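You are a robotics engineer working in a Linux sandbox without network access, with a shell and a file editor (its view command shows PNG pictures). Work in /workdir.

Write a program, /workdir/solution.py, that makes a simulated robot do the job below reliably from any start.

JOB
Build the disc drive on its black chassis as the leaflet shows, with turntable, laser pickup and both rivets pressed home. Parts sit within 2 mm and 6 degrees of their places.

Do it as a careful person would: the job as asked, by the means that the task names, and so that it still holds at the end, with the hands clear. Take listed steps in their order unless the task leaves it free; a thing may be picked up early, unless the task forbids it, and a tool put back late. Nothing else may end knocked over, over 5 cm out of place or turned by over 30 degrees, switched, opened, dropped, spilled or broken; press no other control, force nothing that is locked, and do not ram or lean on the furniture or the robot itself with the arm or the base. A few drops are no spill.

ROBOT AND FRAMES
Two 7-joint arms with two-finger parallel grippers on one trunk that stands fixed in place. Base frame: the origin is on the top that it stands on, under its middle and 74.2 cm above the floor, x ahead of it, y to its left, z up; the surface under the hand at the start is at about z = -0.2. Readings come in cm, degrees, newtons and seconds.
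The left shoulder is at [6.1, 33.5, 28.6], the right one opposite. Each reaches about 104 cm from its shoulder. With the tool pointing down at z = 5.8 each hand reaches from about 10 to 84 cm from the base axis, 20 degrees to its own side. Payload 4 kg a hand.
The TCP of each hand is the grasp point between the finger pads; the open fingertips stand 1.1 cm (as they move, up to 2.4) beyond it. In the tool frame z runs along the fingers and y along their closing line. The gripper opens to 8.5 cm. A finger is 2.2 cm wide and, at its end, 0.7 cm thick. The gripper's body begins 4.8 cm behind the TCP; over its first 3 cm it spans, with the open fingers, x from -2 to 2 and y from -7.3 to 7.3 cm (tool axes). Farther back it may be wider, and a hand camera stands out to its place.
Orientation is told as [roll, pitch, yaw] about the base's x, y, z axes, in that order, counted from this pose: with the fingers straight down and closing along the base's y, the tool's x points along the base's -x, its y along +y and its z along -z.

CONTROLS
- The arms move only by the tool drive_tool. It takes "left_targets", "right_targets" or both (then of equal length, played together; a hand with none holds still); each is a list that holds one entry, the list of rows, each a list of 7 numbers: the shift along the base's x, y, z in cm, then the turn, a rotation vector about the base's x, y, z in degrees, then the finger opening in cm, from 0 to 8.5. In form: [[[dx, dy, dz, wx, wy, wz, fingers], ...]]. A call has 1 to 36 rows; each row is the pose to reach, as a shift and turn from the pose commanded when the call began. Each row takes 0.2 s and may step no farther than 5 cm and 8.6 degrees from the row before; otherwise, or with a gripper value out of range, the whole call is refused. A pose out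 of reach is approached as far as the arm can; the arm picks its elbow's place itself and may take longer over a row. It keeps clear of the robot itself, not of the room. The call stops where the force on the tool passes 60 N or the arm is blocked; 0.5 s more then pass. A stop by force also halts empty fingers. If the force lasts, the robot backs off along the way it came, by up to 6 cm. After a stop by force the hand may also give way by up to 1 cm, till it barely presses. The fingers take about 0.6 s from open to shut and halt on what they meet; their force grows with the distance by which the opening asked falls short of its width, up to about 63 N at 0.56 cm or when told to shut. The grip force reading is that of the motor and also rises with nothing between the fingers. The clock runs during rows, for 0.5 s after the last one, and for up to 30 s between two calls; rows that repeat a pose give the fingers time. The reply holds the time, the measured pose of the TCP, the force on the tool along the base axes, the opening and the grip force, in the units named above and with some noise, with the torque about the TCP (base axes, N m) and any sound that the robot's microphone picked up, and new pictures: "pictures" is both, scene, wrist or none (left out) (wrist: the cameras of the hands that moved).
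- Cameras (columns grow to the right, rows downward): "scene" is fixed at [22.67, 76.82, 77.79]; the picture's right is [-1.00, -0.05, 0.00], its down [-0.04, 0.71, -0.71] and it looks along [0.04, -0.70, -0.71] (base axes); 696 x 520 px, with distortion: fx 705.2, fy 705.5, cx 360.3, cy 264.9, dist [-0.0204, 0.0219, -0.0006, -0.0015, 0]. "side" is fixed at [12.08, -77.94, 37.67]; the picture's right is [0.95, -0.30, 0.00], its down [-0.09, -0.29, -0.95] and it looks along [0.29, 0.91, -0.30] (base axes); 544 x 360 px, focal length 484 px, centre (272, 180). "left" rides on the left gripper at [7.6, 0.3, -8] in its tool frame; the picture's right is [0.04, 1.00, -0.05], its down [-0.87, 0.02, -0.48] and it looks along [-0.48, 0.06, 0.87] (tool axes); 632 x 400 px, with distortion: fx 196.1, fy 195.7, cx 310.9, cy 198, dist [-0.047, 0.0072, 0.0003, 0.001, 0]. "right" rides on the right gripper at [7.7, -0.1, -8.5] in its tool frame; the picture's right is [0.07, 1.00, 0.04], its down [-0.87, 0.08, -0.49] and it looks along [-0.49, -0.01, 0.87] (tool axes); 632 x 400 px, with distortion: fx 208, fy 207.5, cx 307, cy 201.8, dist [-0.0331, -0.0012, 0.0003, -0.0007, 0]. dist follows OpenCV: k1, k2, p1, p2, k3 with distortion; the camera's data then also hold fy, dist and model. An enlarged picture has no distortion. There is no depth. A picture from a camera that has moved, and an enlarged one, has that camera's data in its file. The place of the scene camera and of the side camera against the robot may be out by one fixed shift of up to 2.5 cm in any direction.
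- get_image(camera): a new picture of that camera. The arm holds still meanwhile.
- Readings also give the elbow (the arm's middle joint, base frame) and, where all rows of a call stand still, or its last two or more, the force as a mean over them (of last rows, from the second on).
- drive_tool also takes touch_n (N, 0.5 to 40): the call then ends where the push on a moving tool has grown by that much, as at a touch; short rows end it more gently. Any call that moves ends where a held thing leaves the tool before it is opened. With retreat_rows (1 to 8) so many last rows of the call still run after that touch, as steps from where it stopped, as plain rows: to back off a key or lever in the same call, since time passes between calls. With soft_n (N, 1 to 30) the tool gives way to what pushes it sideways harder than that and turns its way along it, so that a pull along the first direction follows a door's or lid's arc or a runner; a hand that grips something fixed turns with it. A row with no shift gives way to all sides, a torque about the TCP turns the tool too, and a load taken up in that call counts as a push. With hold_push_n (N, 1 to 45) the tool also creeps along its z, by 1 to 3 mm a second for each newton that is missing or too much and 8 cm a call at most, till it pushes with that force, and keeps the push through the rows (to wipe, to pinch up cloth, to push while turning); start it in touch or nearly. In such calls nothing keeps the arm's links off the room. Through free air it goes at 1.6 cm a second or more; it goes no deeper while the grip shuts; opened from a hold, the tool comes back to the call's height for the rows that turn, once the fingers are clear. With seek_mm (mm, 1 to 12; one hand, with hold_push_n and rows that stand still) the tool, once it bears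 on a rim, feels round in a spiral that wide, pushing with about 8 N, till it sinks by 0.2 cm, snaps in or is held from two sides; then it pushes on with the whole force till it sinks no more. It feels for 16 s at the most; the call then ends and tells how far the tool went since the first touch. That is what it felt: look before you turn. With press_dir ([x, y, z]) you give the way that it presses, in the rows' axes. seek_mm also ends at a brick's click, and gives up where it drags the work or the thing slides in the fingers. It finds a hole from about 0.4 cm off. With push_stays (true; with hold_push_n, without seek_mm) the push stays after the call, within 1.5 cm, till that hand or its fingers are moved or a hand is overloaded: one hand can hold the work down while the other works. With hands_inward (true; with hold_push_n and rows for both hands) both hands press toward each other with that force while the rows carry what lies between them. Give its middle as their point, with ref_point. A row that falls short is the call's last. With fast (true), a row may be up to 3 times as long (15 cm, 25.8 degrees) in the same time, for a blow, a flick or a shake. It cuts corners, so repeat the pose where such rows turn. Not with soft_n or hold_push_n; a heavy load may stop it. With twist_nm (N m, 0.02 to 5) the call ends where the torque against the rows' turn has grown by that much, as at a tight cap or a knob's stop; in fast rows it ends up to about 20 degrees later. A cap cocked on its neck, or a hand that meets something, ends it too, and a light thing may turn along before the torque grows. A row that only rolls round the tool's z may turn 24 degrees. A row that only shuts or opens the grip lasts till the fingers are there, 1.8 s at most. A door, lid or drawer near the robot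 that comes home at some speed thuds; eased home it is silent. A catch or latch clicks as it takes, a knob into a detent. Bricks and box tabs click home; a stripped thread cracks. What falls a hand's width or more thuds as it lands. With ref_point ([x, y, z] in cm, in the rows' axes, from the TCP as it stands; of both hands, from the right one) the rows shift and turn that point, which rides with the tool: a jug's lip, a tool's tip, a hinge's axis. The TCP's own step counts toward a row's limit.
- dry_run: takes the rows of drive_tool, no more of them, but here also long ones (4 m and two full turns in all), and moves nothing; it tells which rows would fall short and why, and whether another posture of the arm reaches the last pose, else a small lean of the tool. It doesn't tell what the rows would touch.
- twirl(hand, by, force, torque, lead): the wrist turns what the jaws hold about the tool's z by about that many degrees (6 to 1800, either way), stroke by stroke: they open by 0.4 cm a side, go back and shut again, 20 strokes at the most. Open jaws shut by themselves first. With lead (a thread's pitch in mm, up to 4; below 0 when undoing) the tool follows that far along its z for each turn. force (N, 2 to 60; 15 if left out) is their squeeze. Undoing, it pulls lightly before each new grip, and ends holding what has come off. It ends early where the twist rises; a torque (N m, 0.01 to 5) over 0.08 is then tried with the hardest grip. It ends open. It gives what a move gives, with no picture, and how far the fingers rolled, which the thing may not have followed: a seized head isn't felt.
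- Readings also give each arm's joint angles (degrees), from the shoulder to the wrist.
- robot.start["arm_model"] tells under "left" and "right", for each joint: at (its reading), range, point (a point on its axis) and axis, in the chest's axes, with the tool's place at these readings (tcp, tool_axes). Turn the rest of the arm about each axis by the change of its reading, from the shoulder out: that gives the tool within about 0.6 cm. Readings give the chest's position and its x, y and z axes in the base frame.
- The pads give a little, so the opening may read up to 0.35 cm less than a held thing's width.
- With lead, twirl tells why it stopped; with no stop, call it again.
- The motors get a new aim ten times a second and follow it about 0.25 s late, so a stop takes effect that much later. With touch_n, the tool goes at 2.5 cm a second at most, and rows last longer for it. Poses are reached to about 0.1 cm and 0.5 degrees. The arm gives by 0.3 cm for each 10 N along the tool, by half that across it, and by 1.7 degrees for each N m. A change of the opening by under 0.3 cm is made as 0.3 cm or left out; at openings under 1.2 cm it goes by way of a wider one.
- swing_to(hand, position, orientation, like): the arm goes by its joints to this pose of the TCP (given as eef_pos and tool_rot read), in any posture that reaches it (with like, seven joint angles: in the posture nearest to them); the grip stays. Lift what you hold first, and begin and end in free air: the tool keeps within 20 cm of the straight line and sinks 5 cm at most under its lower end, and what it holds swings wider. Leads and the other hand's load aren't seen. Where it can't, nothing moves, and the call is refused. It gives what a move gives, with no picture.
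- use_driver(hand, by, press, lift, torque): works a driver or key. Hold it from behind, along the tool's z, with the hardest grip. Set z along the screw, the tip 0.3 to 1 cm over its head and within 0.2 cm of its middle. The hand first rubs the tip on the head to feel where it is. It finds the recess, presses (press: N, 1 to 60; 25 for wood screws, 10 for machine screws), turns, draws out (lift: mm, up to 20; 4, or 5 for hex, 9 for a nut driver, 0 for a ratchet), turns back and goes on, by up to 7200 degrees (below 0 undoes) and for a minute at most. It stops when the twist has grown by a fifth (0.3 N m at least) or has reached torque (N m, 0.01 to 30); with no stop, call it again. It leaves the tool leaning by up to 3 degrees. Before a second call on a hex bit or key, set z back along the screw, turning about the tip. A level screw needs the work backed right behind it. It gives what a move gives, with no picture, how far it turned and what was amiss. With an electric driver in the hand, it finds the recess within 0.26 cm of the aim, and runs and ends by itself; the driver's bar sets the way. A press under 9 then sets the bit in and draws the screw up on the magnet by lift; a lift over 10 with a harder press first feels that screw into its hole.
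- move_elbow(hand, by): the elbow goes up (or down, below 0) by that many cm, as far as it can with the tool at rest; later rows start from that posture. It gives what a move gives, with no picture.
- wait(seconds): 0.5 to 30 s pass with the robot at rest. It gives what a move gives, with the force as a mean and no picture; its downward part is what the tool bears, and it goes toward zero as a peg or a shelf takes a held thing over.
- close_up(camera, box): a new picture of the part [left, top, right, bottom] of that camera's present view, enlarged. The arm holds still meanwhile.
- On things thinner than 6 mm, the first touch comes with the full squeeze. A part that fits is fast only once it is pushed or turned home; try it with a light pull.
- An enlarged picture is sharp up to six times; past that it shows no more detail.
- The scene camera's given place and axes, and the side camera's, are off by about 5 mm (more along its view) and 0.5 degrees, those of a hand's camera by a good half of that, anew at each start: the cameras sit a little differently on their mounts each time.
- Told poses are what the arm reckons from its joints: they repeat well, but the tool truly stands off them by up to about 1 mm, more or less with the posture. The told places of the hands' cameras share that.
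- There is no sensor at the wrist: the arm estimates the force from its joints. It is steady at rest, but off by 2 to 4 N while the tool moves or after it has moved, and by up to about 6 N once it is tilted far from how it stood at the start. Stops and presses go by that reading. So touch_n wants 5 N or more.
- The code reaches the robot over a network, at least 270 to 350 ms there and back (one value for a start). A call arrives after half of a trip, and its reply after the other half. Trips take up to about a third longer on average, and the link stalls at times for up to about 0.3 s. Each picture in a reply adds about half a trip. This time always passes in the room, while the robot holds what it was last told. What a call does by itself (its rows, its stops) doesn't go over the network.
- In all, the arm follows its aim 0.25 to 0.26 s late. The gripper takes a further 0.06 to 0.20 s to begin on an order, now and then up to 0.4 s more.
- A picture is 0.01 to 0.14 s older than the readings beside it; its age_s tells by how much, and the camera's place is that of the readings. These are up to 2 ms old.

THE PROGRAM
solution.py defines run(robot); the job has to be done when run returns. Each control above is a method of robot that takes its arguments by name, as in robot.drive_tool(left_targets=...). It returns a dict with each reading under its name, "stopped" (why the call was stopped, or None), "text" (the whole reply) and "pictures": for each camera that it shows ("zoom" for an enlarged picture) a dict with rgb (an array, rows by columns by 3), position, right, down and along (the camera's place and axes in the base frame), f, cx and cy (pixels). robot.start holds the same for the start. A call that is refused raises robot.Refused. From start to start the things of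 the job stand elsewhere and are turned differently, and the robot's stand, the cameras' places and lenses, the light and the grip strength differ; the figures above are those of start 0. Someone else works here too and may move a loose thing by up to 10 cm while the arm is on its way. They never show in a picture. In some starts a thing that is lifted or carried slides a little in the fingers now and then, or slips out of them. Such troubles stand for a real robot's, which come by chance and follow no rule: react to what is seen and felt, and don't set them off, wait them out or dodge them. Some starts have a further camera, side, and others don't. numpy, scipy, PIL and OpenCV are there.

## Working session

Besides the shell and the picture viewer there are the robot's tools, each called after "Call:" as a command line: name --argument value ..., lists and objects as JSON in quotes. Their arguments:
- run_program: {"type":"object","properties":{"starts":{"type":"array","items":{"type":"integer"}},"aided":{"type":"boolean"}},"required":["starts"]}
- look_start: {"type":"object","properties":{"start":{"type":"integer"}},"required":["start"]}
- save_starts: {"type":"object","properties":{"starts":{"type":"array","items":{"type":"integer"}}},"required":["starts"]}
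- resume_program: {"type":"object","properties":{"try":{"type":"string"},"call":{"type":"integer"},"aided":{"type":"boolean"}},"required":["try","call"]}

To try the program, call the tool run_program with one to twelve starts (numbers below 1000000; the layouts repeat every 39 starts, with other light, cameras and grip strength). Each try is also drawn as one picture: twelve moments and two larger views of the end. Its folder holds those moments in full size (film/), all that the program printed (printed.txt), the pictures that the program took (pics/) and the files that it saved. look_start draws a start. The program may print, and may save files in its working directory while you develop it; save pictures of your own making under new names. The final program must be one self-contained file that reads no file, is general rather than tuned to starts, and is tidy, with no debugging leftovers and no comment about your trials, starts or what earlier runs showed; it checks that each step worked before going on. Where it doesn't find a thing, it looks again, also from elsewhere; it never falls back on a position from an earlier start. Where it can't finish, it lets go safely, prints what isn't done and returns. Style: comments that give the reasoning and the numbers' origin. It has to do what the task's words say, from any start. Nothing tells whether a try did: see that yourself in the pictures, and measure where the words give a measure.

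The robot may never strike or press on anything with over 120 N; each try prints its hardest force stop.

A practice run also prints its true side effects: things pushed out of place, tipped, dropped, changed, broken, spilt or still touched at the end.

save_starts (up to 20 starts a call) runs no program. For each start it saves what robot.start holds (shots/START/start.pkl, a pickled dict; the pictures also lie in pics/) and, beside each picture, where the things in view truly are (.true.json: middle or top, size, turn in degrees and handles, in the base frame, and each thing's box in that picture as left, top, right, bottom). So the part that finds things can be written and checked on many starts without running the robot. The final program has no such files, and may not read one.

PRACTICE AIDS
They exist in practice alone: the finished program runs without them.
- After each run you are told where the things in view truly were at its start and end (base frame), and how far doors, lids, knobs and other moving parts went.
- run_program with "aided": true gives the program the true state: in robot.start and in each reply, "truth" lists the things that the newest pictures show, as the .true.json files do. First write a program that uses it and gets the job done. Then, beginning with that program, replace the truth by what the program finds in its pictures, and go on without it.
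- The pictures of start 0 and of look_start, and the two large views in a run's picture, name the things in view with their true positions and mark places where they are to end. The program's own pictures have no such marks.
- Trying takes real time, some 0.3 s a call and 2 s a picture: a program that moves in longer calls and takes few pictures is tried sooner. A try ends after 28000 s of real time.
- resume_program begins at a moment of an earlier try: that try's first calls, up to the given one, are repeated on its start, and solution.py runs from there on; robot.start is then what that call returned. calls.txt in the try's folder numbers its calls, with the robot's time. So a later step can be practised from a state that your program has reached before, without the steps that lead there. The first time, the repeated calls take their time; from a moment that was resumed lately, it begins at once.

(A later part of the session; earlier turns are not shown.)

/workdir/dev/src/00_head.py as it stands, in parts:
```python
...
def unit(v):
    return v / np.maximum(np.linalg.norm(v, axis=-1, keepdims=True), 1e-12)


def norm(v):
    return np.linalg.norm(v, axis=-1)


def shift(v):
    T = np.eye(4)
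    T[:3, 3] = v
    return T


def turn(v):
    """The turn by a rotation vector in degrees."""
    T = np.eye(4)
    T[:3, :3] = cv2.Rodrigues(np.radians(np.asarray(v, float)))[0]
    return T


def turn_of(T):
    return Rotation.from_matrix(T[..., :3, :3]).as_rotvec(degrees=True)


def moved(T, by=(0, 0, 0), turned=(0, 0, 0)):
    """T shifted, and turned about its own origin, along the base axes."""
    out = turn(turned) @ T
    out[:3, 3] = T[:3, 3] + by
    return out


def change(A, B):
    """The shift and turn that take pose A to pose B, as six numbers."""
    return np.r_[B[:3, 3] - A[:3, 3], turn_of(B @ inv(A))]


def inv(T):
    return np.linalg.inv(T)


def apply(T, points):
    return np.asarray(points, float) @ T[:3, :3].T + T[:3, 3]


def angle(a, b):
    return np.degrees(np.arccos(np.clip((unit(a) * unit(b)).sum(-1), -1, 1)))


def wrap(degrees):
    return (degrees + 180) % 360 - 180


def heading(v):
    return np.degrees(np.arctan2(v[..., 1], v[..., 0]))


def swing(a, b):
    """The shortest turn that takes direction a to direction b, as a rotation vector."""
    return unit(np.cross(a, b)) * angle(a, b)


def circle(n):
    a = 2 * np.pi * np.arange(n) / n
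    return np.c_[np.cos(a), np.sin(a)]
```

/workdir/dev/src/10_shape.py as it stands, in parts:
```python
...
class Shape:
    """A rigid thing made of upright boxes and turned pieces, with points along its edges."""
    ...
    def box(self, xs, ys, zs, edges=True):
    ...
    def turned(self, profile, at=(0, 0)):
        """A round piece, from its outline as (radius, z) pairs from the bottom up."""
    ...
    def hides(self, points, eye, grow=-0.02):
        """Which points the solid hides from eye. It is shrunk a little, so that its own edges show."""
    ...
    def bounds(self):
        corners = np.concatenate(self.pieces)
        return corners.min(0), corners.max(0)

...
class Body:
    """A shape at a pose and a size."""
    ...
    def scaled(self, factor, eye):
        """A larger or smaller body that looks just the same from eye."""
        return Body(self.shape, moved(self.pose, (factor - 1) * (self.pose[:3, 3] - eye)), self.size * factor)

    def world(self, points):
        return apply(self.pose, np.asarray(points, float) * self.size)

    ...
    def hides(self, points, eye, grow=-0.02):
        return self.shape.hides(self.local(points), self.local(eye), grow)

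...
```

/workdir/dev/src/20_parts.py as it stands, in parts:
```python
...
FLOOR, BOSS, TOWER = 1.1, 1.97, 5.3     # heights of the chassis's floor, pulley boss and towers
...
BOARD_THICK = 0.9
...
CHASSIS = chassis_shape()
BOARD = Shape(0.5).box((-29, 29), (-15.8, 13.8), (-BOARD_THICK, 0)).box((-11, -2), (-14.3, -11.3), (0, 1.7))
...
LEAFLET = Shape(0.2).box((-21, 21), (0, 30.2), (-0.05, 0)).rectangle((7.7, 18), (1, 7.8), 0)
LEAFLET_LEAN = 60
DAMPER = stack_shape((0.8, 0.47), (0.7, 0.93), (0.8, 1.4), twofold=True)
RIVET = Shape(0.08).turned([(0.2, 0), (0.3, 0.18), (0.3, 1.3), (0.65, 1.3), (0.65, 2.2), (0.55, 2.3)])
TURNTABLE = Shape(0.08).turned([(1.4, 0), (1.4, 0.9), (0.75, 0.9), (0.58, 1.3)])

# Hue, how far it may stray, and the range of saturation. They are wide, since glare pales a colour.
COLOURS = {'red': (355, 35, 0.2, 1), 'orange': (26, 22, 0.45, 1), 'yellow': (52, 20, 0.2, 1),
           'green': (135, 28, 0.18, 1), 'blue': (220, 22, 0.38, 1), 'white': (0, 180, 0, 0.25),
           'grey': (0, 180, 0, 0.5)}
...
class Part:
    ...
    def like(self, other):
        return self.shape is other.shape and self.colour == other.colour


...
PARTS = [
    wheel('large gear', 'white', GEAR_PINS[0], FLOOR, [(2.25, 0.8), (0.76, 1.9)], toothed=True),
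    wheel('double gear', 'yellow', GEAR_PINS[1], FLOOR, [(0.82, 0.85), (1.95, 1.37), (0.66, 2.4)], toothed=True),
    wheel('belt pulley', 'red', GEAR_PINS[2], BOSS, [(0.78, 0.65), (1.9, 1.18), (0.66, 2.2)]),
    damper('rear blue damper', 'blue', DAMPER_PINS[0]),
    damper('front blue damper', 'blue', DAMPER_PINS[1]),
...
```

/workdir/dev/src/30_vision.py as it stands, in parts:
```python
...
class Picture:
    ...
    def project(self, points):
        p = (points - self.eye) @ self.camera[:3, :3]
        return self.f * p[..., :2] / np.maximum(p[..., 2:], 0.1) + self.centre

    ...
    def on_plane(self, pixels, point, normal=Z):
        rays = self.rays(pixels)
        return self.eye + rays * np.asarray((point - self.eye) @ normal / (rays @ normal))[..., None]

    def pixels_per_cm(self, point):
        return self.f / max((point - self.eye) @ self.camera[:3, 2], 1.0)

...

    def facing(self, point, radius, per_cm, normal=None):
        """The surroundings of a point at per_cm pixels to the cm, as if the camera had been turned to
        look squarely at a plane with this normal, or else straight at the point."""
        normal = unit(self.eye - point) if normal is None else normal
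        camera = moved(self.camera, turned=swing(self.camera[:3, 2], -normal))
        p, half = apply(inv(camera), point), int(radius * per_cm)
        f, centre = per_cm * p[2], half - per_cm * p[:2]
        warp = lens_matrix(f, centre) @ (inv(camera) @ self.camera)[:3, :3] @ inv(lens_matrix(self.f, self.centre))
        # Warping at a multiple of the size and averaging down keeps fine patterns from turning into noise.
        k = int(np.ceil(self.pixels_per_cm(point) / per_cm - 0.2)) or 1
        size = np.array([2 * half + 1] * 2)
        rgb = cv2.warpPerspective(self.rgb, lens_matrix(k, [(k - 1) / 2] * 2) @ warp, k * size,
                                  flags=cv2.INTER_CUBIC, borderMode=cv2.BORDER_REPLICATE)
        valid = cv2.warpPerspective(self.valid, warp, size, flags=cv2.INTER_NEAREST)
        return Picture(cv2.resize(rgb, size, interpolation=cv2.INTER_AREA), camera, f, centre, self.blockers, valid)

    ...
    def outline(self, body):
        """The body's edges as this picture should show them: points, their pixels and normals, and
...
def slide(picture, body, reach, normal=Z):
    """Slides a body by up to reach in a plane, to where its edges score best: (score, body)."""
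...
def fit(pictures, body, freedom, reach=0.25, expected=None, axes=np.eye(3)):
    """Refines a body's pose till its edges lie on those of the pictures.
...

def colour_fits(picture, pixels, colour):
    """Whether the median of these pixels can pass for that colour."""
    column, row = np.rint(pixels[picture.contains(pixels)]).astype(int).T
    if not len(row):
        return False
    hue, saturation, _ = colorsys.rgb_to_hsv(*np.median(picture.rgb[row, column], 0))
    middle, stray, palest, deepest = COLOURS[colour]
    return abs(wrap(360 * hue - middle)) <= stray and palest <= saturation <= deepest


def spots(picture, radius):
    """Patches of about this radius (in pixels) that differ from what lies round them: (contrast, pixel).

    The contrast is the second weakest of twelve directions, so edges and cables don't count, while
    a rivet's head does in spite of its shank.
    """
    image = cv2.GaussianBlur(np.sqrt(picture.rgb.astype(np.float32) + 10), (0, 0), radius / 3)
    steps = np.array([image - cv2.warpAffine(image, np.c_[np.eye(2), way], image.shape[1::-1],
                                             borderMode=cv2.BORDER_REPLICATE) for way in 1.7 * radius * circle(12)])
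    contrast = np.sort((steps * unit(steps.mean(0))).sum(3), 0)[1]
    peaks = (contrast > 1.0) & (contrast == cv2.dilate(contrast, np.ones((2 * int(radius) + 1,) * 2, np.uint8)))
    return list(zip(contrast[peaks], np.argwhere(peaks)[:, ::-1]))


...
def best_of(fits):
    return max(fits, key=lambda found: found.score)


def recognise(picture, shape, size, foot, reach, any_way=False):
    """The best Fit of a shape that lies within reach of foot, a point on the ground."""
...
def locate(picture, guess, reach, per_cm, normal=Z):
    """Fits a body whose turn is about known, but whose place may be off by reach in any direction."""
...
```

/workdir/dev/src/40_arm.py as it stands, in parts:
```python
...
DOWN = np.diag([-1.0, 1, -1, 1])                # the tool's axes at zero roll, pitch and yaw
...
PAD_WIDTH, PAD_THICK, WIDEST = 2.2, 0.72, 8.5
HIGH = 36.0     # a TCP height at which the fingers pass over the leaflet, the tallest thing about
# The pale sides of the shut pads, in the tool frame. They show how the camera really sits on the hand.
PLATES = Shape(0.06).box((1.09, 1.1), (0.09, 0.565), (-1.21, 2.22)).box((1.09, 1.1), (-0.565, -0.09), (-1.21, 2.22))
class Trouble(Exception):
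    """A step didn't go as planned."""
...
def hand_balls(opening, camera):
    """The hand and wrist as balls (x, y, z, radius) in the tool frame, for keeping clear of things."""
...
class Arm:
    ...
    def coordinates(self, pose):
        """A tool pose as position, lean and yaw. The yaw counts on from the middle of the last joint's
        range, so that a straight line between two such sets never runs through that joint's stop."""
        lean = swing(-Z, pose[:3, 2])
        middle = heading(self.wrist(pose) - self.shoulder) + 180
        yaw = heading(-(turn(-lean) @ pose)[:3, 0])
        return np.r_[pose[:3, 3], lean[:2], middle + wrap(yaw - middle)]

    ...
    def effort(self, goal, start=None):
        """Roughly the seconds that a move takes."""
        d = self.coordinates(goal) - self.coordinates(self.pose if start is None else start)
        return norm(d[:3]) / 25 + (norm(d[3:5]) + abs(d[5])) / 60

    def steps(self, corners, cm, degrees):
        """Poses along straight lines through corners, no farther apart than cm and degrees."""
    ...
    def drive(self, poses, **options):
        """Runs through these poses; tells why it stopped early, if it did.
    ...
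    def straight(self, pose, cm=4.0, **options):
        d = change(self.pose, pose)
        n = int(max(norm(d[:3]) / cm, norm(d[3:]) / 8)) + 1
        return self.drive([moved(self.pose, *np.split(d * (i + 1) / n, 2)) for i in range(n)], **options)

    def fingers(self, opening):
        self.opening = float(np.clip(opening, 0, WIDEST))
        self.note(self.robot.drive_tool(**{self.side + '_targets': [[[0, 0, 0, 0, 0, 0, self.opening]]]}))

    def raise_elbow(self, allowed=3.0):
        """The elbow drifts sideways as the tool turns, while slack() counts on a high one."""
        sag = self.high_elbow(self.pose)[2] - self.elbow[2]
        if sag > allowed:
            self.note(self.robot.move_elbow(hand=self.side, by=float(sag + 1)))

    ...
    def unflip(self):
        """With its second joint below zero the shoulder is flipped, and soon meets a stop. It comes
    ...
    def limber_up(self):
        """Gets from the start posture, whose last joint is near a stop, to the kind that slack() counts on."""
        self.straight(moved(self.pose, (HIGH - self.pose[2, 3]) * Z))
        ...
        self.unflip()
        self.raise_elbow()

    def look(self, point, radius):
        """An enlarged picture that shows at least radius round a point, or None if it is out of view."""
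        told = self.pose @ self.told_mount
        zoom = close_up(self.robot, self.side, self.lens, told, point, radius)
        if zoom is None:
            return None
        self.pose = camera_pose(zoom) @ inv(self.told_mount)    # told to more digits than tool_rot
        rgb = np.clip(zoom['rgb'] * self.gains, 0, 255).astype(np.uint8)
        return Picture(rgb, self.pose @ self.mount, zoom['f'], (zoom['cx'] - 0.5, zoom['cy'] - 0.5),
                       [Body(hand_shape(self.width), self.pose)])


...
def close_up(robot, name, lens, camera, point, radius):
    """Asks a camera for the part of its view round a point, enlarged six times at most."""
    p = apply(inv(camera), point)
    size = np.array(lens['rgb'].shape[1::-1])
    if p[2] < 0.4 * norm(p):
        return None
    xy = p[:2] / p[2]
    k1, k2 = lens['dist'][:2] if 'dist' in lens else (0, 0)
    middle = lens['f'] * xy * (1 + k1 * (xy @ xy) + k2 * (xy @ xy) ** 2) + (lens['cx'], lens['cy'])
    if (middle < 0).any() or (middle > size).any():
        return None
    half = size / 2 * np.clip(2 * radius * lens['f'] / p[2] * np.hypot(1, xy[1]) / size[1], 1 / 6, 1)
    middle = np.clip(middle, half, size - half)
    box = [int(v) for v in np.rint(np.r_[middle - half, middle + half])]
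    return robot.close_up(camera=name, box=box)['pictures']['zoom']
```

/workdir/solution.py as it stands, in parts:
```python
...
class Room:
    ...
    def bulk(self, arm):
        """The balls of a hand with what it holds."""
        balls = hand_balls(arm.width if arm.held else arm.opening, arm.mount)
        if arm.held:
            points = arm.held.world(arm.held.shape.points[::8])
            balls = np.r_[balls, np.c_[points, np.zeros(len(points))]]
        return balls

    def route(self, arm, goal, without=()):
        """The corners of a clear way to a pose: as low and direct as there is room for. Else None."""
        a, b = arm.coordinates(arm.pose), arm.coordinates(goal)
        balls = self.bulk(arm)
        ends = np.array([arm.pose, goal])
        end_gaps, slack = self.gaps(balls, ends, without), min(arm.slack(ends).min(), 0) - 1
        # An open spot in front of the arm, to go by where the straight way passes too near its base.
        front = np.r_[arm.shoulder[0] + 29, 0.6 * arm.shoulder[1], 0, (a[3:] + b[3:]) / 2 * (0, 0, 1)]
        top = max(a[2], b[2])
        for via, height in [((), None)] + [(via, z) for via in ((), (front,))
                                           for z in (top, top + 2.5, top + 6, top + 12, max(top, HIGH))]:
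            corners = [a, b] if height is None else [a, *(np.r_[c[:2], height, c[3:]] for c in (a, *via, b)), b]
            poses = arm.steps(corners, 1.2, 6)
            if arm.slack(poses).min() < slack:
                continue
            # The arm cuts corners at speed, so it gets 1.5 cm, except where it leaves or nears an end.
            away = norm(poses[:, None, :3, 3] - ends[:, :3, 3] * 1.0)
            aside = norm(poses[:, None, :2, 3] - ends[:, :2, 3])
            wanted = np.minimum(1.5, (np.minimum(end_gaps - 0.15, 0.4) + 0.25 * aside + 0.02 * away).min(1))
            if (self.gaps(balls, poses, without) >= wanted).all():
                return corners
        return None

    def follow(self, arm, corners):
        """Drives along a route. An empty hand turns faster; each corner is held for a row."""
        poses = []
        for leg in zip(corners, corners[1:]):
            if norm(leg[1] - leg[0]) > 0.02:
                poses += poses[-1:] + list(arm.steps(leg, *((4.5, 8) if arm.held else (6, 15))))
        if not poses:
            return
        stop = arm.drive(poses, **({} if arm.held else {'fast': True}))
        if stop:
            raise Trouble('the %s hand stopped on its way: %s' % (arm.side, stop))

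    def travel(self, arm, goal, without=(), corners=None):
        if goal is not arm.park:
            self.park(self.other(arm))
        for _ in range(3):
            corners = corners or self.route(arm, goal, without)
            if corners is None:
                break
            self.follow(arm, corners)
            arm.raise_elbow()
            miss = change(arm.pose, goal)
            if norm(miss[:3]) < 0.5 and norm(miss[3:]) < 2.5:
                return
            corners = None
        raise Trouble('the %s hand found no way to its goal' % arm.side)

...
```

```bash
cd /workdir && cat > dev/src/50_room.py <<'E'


# ------------------------------------------------------------------------------------------------
# Getting about
# ------------------------------------------------------------------------------------------------

class Room:
    """What stands round the hands, and the moves that keep clear of it. One arm works at a time."""

    def __init__(self, robot):
        self.arms = Arm(robot, 'right'), Arm(robot, 'left')
        self.arm = self.arms[0]     # the one at work
        stands = Shape(5).turned([(6.5, -1), (6.5, 22)])    # the mast's foot between the arms
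        for arm in self.arms:
            x, y = arm.shoulder[:2]
            stands.turned([(5.2, -1), (5.2, 34)], (x, y)).box((x - 5.2, x + 5.2), (y - 5.2, y + 5.2), (-1, 1.5))
        self.things = {'stands': Body(stands, np.eye(4))}    # by name; parts by their Part
        self.table = HIGH - 14      # till the top has been looked at, the hands stay well above it

    def clearances(self, balls, poses, without=None, far=2.5):
        """For each pose and each ball, how far it stays from everything, up to far."""
        centres = balls[:, :3] @ poses[:, :3, :3].transpose(0, 2, 1) + poses[:, None, :3, 3]
        gaps = centres[..., 2] - self.table - balls[:, 3]
        for name, body in self.things.items():
            near = norm(centres - body.middle) - balls[:, 3] < body.radius + far
            if name is not without and near.any():
                radii = np.broadcast_to(balls[:, 3], near.shape)[near]
                gaps[near] = np.minimum(gaps[near], body.distance(centres[near], radii + far) - radii)
        return np.minimum(gaps, far)

    def bulk(self, arm):
        """The balls of a hand with what it holds."""
        balls = hand_balls(arm.width, arm.mount)
        if arm.held:
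            points = arm.held.world(arm.held.shape.points[::8])
            return np.r_[balls, np.c_[points, np.zeros(len(points))]]
        return np.r_[balls, hand_balls(arm.opening, arm.mount)]

    def route(self, arm, goal):
        """The corners of a clear way to a pose: as low and direct as there is room for. Else None."""
        a, b = arm.coordinates(arm.pose), arm.coordinates(goal)
        balls = self.bulk(arm)
        ends = np.array([arm.pose, goal])
        end_gaps, slack = self.clearances(balls, ends).min(1), min(arm.slack(ends).min(), 0) - 1
        # An open spot in front of the arm, to go by where the straight way passes too near its base.
        front = np.r_[arm.shoulder[0] + 38, 0.7 * arm.shoulder[1], 0, (a[3:] + b[3:]) / 2 * (0, 0, 1)]
        top = max(a[2], b[2])
        ways = [[a, b]] + [[a, a + (0, 0, up, 0, 0, 0), b + (0, 0, down, 0, 0, 0), b]
                           for up, down in ((7, 0), (0, 7)) if (up - down) * (b[2] - a[2]) > 49]
        ways += [[a, *(np.r_[c[:2], z, c[3:]] for c in (a, *via, b)), b]
                 for via in ((), (front,)) for z in (top, top + 2.5, top + 6, top + 12, max(top, HIGH))]
        for corners in ways:
            poses = arm.steps(corners, 1.2, 6)
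            if arm.slack(poses).min() < slack:
                continue
            # The arm cuts corners at speed, so it gets 1.5 cm, except where it leaves or nears an end.
            away = norm(poses[:, None, :3, 3] - ends[:, :3, 3])
            aside = norm(poses[:, None, :2, 3] - ends[:, :2, 3])
            wanted = np.minimum(1.5, (np.minimum(end_gaps - 0.15, 0.4) + 0.25 * aside + 0.02 * away).min(1))
            if (self.clearances(balls, poses).min(1) >= wanted).all():
                return corners
        return None

    def follow(self, arm, corners):
        """Drives along a route, faster with an empty hand. Each corner is held for a row, and the
        elbow is put right after every 100 degrees of turning."""
        poses = []
        for leg in zip(corners, corners[1:]):
            if norm(leg[1] - leg[0]) > 0.02:
                poses += poses[-1:] + list(arm.steps(leg, *((4.5, 8) if arm.held else (6, 14))))
        while poses:
            count = next((i for i, pose in enumerate(poses) if i and norm(change(arm.pose, pose)[3:]) > 100), len(poses))
            stop = arm.drive(poses[:count], **({} if arm.held else {'fast': True}))
            if stop:
                raise Trouble('the %s hand stopped on its way: %s' % (arm.side, stop))
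            if norm(change(arm.pose, poses[count - 1])[:3]) > 1:
                return
            arm.raise_elbow()
            poses = poses[count:]

    def travel(self, arm, goal):
        if arm is not self.arm:
            self.park()
            self.arm = arm
        for _ in range(3):
            corners = self.route(arm, goal)
            if corners is None:
                break
            self.follow(arm, corners)
            miss = change(arm.pose, goal)
            if norm(miss[:3]) < 0.5 and norm(miss[3:]) < 2.5:
                return
            arm.raise_elbow()
        raise Trouble('the %s hand found no way to its goal' % arm.side)

    def park(self):
        self.travel(self.arm, self.arm.park)
        self.arm.unflip()

    def view_from(self, point, distance, arms=None, toward=None, unlike=()):
        """Takes a hand to the handiest free pose from which its camera sees a point.

        The fingers fill the lower half of the picture, so the point is put 15 degrees above its middle.
        toward is the wanted direction of view; without it the tool points down, or else leans a little.
        unlike lists places of the camera to keep away from.
        """
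        choices = []
        for arm in arms or self.arms:
            sight = arm.mount[:3, :3] @ SIGHT
            poses = []
            leans = [np.zeros(3)] + [22 * turn(a * Z)[:3, 0] for a in range(0, 360, 90)] * (toward is None)
            for lean, yaw in itertools.product(leans, range(0, 360, 30)):
                pose = turn(lean) @ turn(yaw * Z) @ DOWN
                if toward is not None:
                    pose = turn(swing(pose[:3, :3] @ sight, toward)) @ pose
                poses.append(moved(pose, point - pose[:3, :3] @ (arm.mount[:3, 3] + distance * sight)))
            poses = np.array(poses)
            arm.opening = WIDEST
            for pose in poses[(arm.slack(poses) > 3) & (self.clearances(self.bulk(arm), poses).min(1) > 1.5)]:
                eye = apply(pose, arm.mount[:3, 3])
                novelty = min([angle(eye - point, other - point) for other in unlike] + [22])
                cost = arm.effort(pose) + 4 * (arm is not self.arm) + 0.12 * angle(eye - point, Z) - 0.5 * novelty
                choices.append((cost, arm, pose))
        for _, arm, pose in sorted(choices, key=lambda choice: choice[0])[:12]:
            if self.route(arm, pose):
                return self.travel(arm, pose)
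        raise Trouble('no hand can get its camera there')

    def in_view(self, point, distance):
        """Whether the camera at work has a good view of a point as it stands."""
        camera = self.arm.pose @ self.arm.mount
        p = apply(inv(camera), point)
        return (0.75 < norm(p) / distance < 1.2 and angle(camera[:3, 3] - point, Z) < 30
                and (abs(unit(p) - SIGHT)[:2] < (0.42, 0.15)).all())

    def see(self, point, radius, subject=None):
        """A picture from the hand at work that knows which things, but for its subject, block the view."""
        picture = self.arm.look(point, radius)
        picture.blockers += [body for name, body in self.things.items()
                             if name != subject and (name == 'chassis' or name in PARTS)]
        return picture
E
python - <<'E'
s=open('/workdir/dev/src/40_arm.py').read()
s=s.replace("# The pale sides","SIGHT = unit(np.array([0, -0.27, 1]))           # where in a camera's view things are best looked at\n# The pale sides")
s=s.replace('''round a point, or None if it is out of view."""''','''round a point."""''').replace('''        if zoom is None:
            return None
''','')
s=s.replace('''    if p[2] < 0.4 * norm(p):
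        return None
''','''    if p[2] < 0.4 * norm(p):
        raise Trouble('the %s camera faces away from what it should see' % name)
''').replace('''    if (middle < 0).any() or (middle > size).any():
        return None
''','')
open('/workdir/dev/src/40_arm.py','w').write(s)
E
cat > dev/src/60_setup.py <<'E'


# ------------------------------------------------------------------------------------------------
# Setting up: the chassis, the cameras' mounts and the leaflet
# ------------------------------------------------------------------------------------------------

def find_chassis(room):
    """Looks over the top ahead of the robot, then to its sides. One picture can't tell size from
    distance, so for now the chassis is taken to lie on a board on a top at z = -0.3."""
    for y in (-8, 25, -40, 5):
        point = np.array([33, y, BOARD_THICK - 0.3])
        room.view_from(point, 52)
        picture = room.see(point, 26)
        view = picture.facing(point, 40, 3.5, Z)
        _, body = max((slide(view, Body(CHASSIS, shift(point) @ turn(yaw * Z), size), 28)
                       for yaw in range(0, 180, 4) for size in np.arange(0.88, 1.13, 0.03)), key=lambda entry: entry[0])
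        found = best_of(locate(picture, body.at(body.pose @ turn(yaw * Z)), 1.5, 7) for yaw in (0, 180))
        if found.match > 0.4 and found.score > 100:
            return found.body.scaled((picture.eye[2] - point[2]) / (picture.eye[2] - found.body.pose[2, 3]), picture.eye)
    raise Trouble('the chassis is nowhere to be seen')


def sight_pads(arm):
    """Where the middle of the shut pads' pale sides is in the camera's own frame."""
    arm.fingers(0)
    for _ in range(3):
        picture = arm.look(apply(arm.pose, np.mean(PLATES.bounds, 0)), 2.4)
        picture.blockers = []
        plates = Body(PLATES, arm.pose)
        normal = arm.pose[:3, 0]
        _, plates = slide(picture.facing(plates.middle, 3.8, 25, normal), plates, 1.5, normal)
        found = fit([picture], plates, (0.5, 0.5, 0.5, 0.3, 0.3, 0.3), 0.15)
        if found.match > 0.4:
            return apply(inv(picture.camera), found.body.middle)
        arm.straight(moved(arm.pose, turned=-20 * np.sign(arm.joints[6]) * arm.roll_sense * Z))    # other light
    raise Trouble("the %s camera doesn't show the fingers" % arm.side)


def nudged(pose, x):
    return pose @ shift(x[:3]) @ turn(x[3:6])


def calibrate(room, arm, pads):
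    """Finds how a camera really sits on its hand, along with the chassis's pose and size.

    They are right when views of the chassis from three sides agree and the pads show where they are.
    The black chassis also serves as a grey card for the camera's colour cast.
    """
    chassis, views, greys, eyes = room.things['chassis'], [], [], []
    while len(views) < 3:
        if len(eyes) == 6:
            raise Trouble("the %s camera doesn't show the chassis clearly" % arm.side)
        room.view_from(chassis.middle, 24, [arm], unlike=eyes)
        picture = room.see(chassis.middle, 9, 'chassis')
        eyes.append(picture.eye)
        found = locate(picture, chassis, 1.5, 11)
        if found.match > 0.45:
            views.append((arm.pose, found.body.at(inv(picture.camera) @ found.body.pose)))
            greys.append(unit(picture.colour(picture.project(found.body.world(np.c_[3 * circle(40) + (3, 0), [FLOOR] * 40])))))

    def misfit(x):
        mount = nudged(arm.told_mount, x[7:])
        seen = [change(nudged(chassis.pose, x), tool @ mount @ body.scaled(x[6] / body.size, 0).pose) for tool, body in views]
        return np.r_[np.ravel(np.divide(seen, (0.03, 0.03, 0.03, 0.1, 0.1, 0.06))),      # how far views scatter
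                     (apply(mount, pads) - np.mean(PLATES.bounds, 0)) / 0.03,
                     turn_of(nudged(chassis.pose, x) @ turn(-heading(chassis.pose[:3, 0]) * Z))[:2] / 0.1,    # it lies level
                     x[7:] / 0.35]                                                       # a mount's told error

    x = least_squares(misfit, np.r_[np.zeros(6), chassis.size, np.zeros(6)], loss='soft_l1', f_scale=2).x
    arm.mount = nudged(arm.told_mount, x[7:])
    arm.gains = np.mean(greys, 0).max() / np.mean(greys, 0)
    lay_out(room, Body(CHASSIS, nudged(chassis.pose, x), x[6]))


def lay_out(room, chassis):
    """Notes the chassis, and what goes with it: the board under it and the top under that."""
    pose = moved(chassis.pose, turned=swing(chassis.axis, Z))
    room.things.update(chassis=chassis.at(pose), board=Body(BOARD, pose, chassis.size), outskirts=Body(OUTSKIRTS, pose))
    room.table = pose[2, 3] - BOARD_THICK * chassis.size


def behind_board(room):
    """The pose of a leaflet that leans back right behind the middle of the board."""
    board = room.things['board']
    return board.pose @ shift((0, BOARD.bounds[1][1] + 2, room.table - board.pose[2, 3])) @ turn(LEAFLET_LEAN * X)


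def find_leaflet(room):
    """The leaflet topples at a touch. Unless it is found, the whole strip behind the board stays barred."""
    guess = Body(LEAFLET, behind_board(room))
    for distance, steepness in (45, 0.6), (38, 1.2), (48, 2):
        try:
            room.view_from(guess.middle, distance, toward=-unit(guess.axis + steepness * Z))
        except Trouble:
            continue
        picture = room.see(guess.middle, 28)
        view = picture.facing(guess.middle, 42, 3.5, guess.axis)
        _, body = max((slide(view, Body(LEAFLET, moved(guess.pose, turned=yaw * Z), size), 18, guess.axis)
                       for yaw in range(-6, 7, 2) for size in np.arange(0.88, 1.13, 0.015)), key=lambda entry: entry[0])
        found = fit([picture], body, (2, 2, 2, 0.3, 0.3, 2), 0.6)
        if found.rim > 0.45 and found.score > 30:
            body = found.body.scaled((picture.eye[2] - room.table) / (picture.eye[2] - found.body.pose[2, 3]), picture.eye)
            room.things['leaflet'] = Body(LEAFLET_BULK, body.pose, body.size)
            return


def set_up(room):
    pads = {}
    for arm in reversed(room.arms):
        arm.limber_up()
        pads[arm] = sight_pads(arm)
        arm.opening = WIDEST
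    room.arm = room.arms[1]
    room.park()
    room.arm = room.arms[0]
    lay_out(room, find_chassis(room))
    room.things['leaflet'] = Body(LEAFLET_STRIP, behind_board(room))
    # The nearer arm comes last: it will do most of the work, so its measure of the chassis should stand.
    for arm in sorted(room.arms, key=lambda arm: arm is not room.arm):
        calibrate(room, arm, pads[arm])
    find_leaflet(room)
E
python - <<'E'
s=open('/workdir/dev/src/60_setup.py').read()
s=s.replace("    # The nearer arm comes last: it will do most of the work, so its measure of the chassis should stand.\n","")
open('/workdir/dev/src/60_setup.py','w').write(s)
s=open('/workdir/dev/src/20_parts.py').read()
s=s.replace("LEAFLET_LEAN = 60\n",'''LEAFLET_LEAN = 60
LEAFLET_BULK = Shape(5).box((-22, 22), (-0.5, 31.5), (-20, 0.5))     # with its prop and a margin
LEAFLET_STRIP = Shape(5).box((-40, 40), (-0.5, 35), (-20, 0.5))      # wherever behind the board it stands
# What lies round the work place isn't looked at, so the hands keep high over it, and short of the wall.
OUTSKIRTS = (Shape(9).box((-120, -46), (-40, 40), (0, 18)).box((46, 120), (-40, 40), (0, 18))
             .box((-46, 46), (24, 40), (0, 18)).box((-46, 46), (33, 40), (0, 120)))
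''')
open('/workdir/dev/src/20_parts.py','w').write(s)
s=open('/workdir/dev/src/30_vision.py').read()
a=s.index("def colour_fits"); b=s.index("def spots")
s=s[:a]+'''def passes_for(rgb, colour):
    hue, saturation, _ = colorsys.rgb_to_hsv(*rgb)
    middle, stray, palest, deepest = COLOURS[colour]
    return abs(wrap(360 * hue - middle)) <= stray and palest <= saturation <= deepest


'''+s[b:]
s=s.replace('''    def facing(self''','''    def colour(self, pixels):
        """The median colour of these pixels."""
        column, row = np.clip(np.rint(pixels).astype(int), 0, np.array(self.valid.shape[::-1]) - 1).T
        return np.median(self.rgb[row, column], 0)

    def facing(self''')
open('/workdir/dev/src/30_vision.py','w').write(s)
E
cat > dev/src/70_survey.py <<'E'


# ------------------------------------------------------------------------------------------------
# Finding the parts
# ------------------------------------------------------------------------------------------------

# Middles of the pictures that cover the board and its surroundings, in the chassis's frame.
TILES = [(-27, 8), (-9, 8), (-9, -13), (-27, -13), (9, -13), (27, -13), (27, 8), (9, 8)]
MORE_TILES = [(x, y) for x in (-36, -18, 0, 18, 36) for y in (12, -3, -20)]


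def convincing(found, part, picture):
    """Whether a Fit shows this part: most of its outline is there, in the right colour.

    The silhouette of a ball round the part sets the scale for the score: true parts reach 0.4 of
    its length or more, chance patterns about half of that.
    """
    body = found.body
    step = max(body.shape.spacing, 1.5 / picture.pixels_per_cm(body.middle))
    if found.rim < 0.45 or found.score < 0.25 * 2 * np.pi * min(body.radius, 12 * 1.0) / step:
        return False
    _, pixels, _, outer = picture.outline(body)
    middle = picture.project(body.middle)
    inside, outside = (picture.colour(middle + k * (pixels[outer] - middle)) for k in (0.75, 1.3))
    return passes_for(inside, part.colour) and (part.colour != 'white' or inside.sum() > 1.1 * outside.sum())


class Survey:
    """Keeps track of where the loose parts lie."""

    def __init__(self, room):
        self.room = room
        self.loose = list(PARTS)
        self.size = room.things['chassis'].size

    def ground(self, points, without=None):
        """The first of these points that lies in a known thing, with its name; else the last, with None."""
        hits = [(np.argmax(inside), name) for name, body in self.room.things.items()
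                if name is not without and (inside := body.distance(points, 0.1) < 0).any()]
        index, name = min(hits, key=lambda hit: hit[0], default=(-1, None))
        return points[index], name

    def behind(self, picture, pixel, without=None):
        heights = self.room.table + np.arange(10, -0.01, -0.1)
        return self.ground(picture.on_plane(pixel, np.outer(heights, Z)), without)

    def note(self, part, body):
        """Gives a body to the first missing part of its kind, or else to one that may have been moved there."""
        things = self.room.things
        kin = [other for other in self.loose if other.like(part)]
        things[min(kin, key=lambda other: norm(things[other].middle - body.middle) if other in things else 0)] = body

    def free(self, body):
        """Whether no known thing is in the body's place already."""
        points = body.middle + 0.7 * (body.world(body.shape.points[::5]) - body.middle)
        return all((other.distance(points, 0.1) < 0).mean() < 0.25
                   for name, other in self.room.things.items() if name != 'board')

    def scan(self, point, radius, any_way=False):
        """Looks for the missing parts within radius of a point. With any_way they may also have fallen:
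        on any face, and onto the assembly."""
        room = self.room
        picture = room.see(point, radius + 1.5)
        per_cm = picture.pixels_per_cm(point)

        def look_for(parts, foot, reach):
            kinds = [part for i, part in enumerate(parts) if not any(part.like(other) for other in parts[:i])]
            fits = {part: recognise(picture, part.shape, self.size, foot, reach, any_way) for part in kinds}
            good = [part for part in kinds if convincing(fits[part], part, picture) and self.free(fits[part].body)]
            if good:
                part = max(good, key=lambda part: fits[part].score)
                room.things[part] = fits[part].body
                picture.blockers.append(fits[part].body)

        for part in self.missing():
            if part.shape.radius > 4:
                look_for([part], point, radius)
        for _, pixel in sorted(spots(picture, 0.6 * per_cm) + spots(picture, 1.5 * per_cm), key=lambda spot: -spot[0]):
            foot, name = self.behind(picture, pixel)
            beside = any(body.hides(foot[None], picture.eye, 0.3) for body in picture.blockers)
            if norm(foot - point) > radius or name in ('leaflet', 'stands', *self.loose) or beside and not any_way:
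                continue
            colour = picture.colour(pixel + 0.45 * per_cm * circle(16))
            look_for([part for part in self.missing() if part.shape.radius < 4
                      and (part.colour == 'grey' or passes_for(colour, part.colour))], foot, 1.2)

    def missing(self):
        return [part for part in self.loose if part not in self.room.things]
E
```

```text
(no output)
```

```bash
cd /workdir && wc -l dev/src/*.py dev/*.py
```

```text
   87 dev/src/00_head.py
  170 dev/src/10_shape.py
  143 dev/src/20_parts.py
  266 dev/src/30_vision.py
  225 dev/src/40_arm.py
  141 dev/src/50_room.py
  120 dev/src/60_setup.py
   88 dev/src/70_survey.py
   28 dev/cal.py
   30 dev/det.py
   17 dev/detsum.py
   22 dev/kin0.py
   47 dev/lib.py
   12 dev/logmont.py
   15 dev/mont.py
   29 dev/parshapes.py
   32 dev/shapefit.py
   15 dev/sum.py
   19 dev/t.py
   34 dev/trace.py
    8 dev/truth.py
   31 dev/x1.py
   26 dev/x2.py
   72 dev/xlib.py
 1677 total
```

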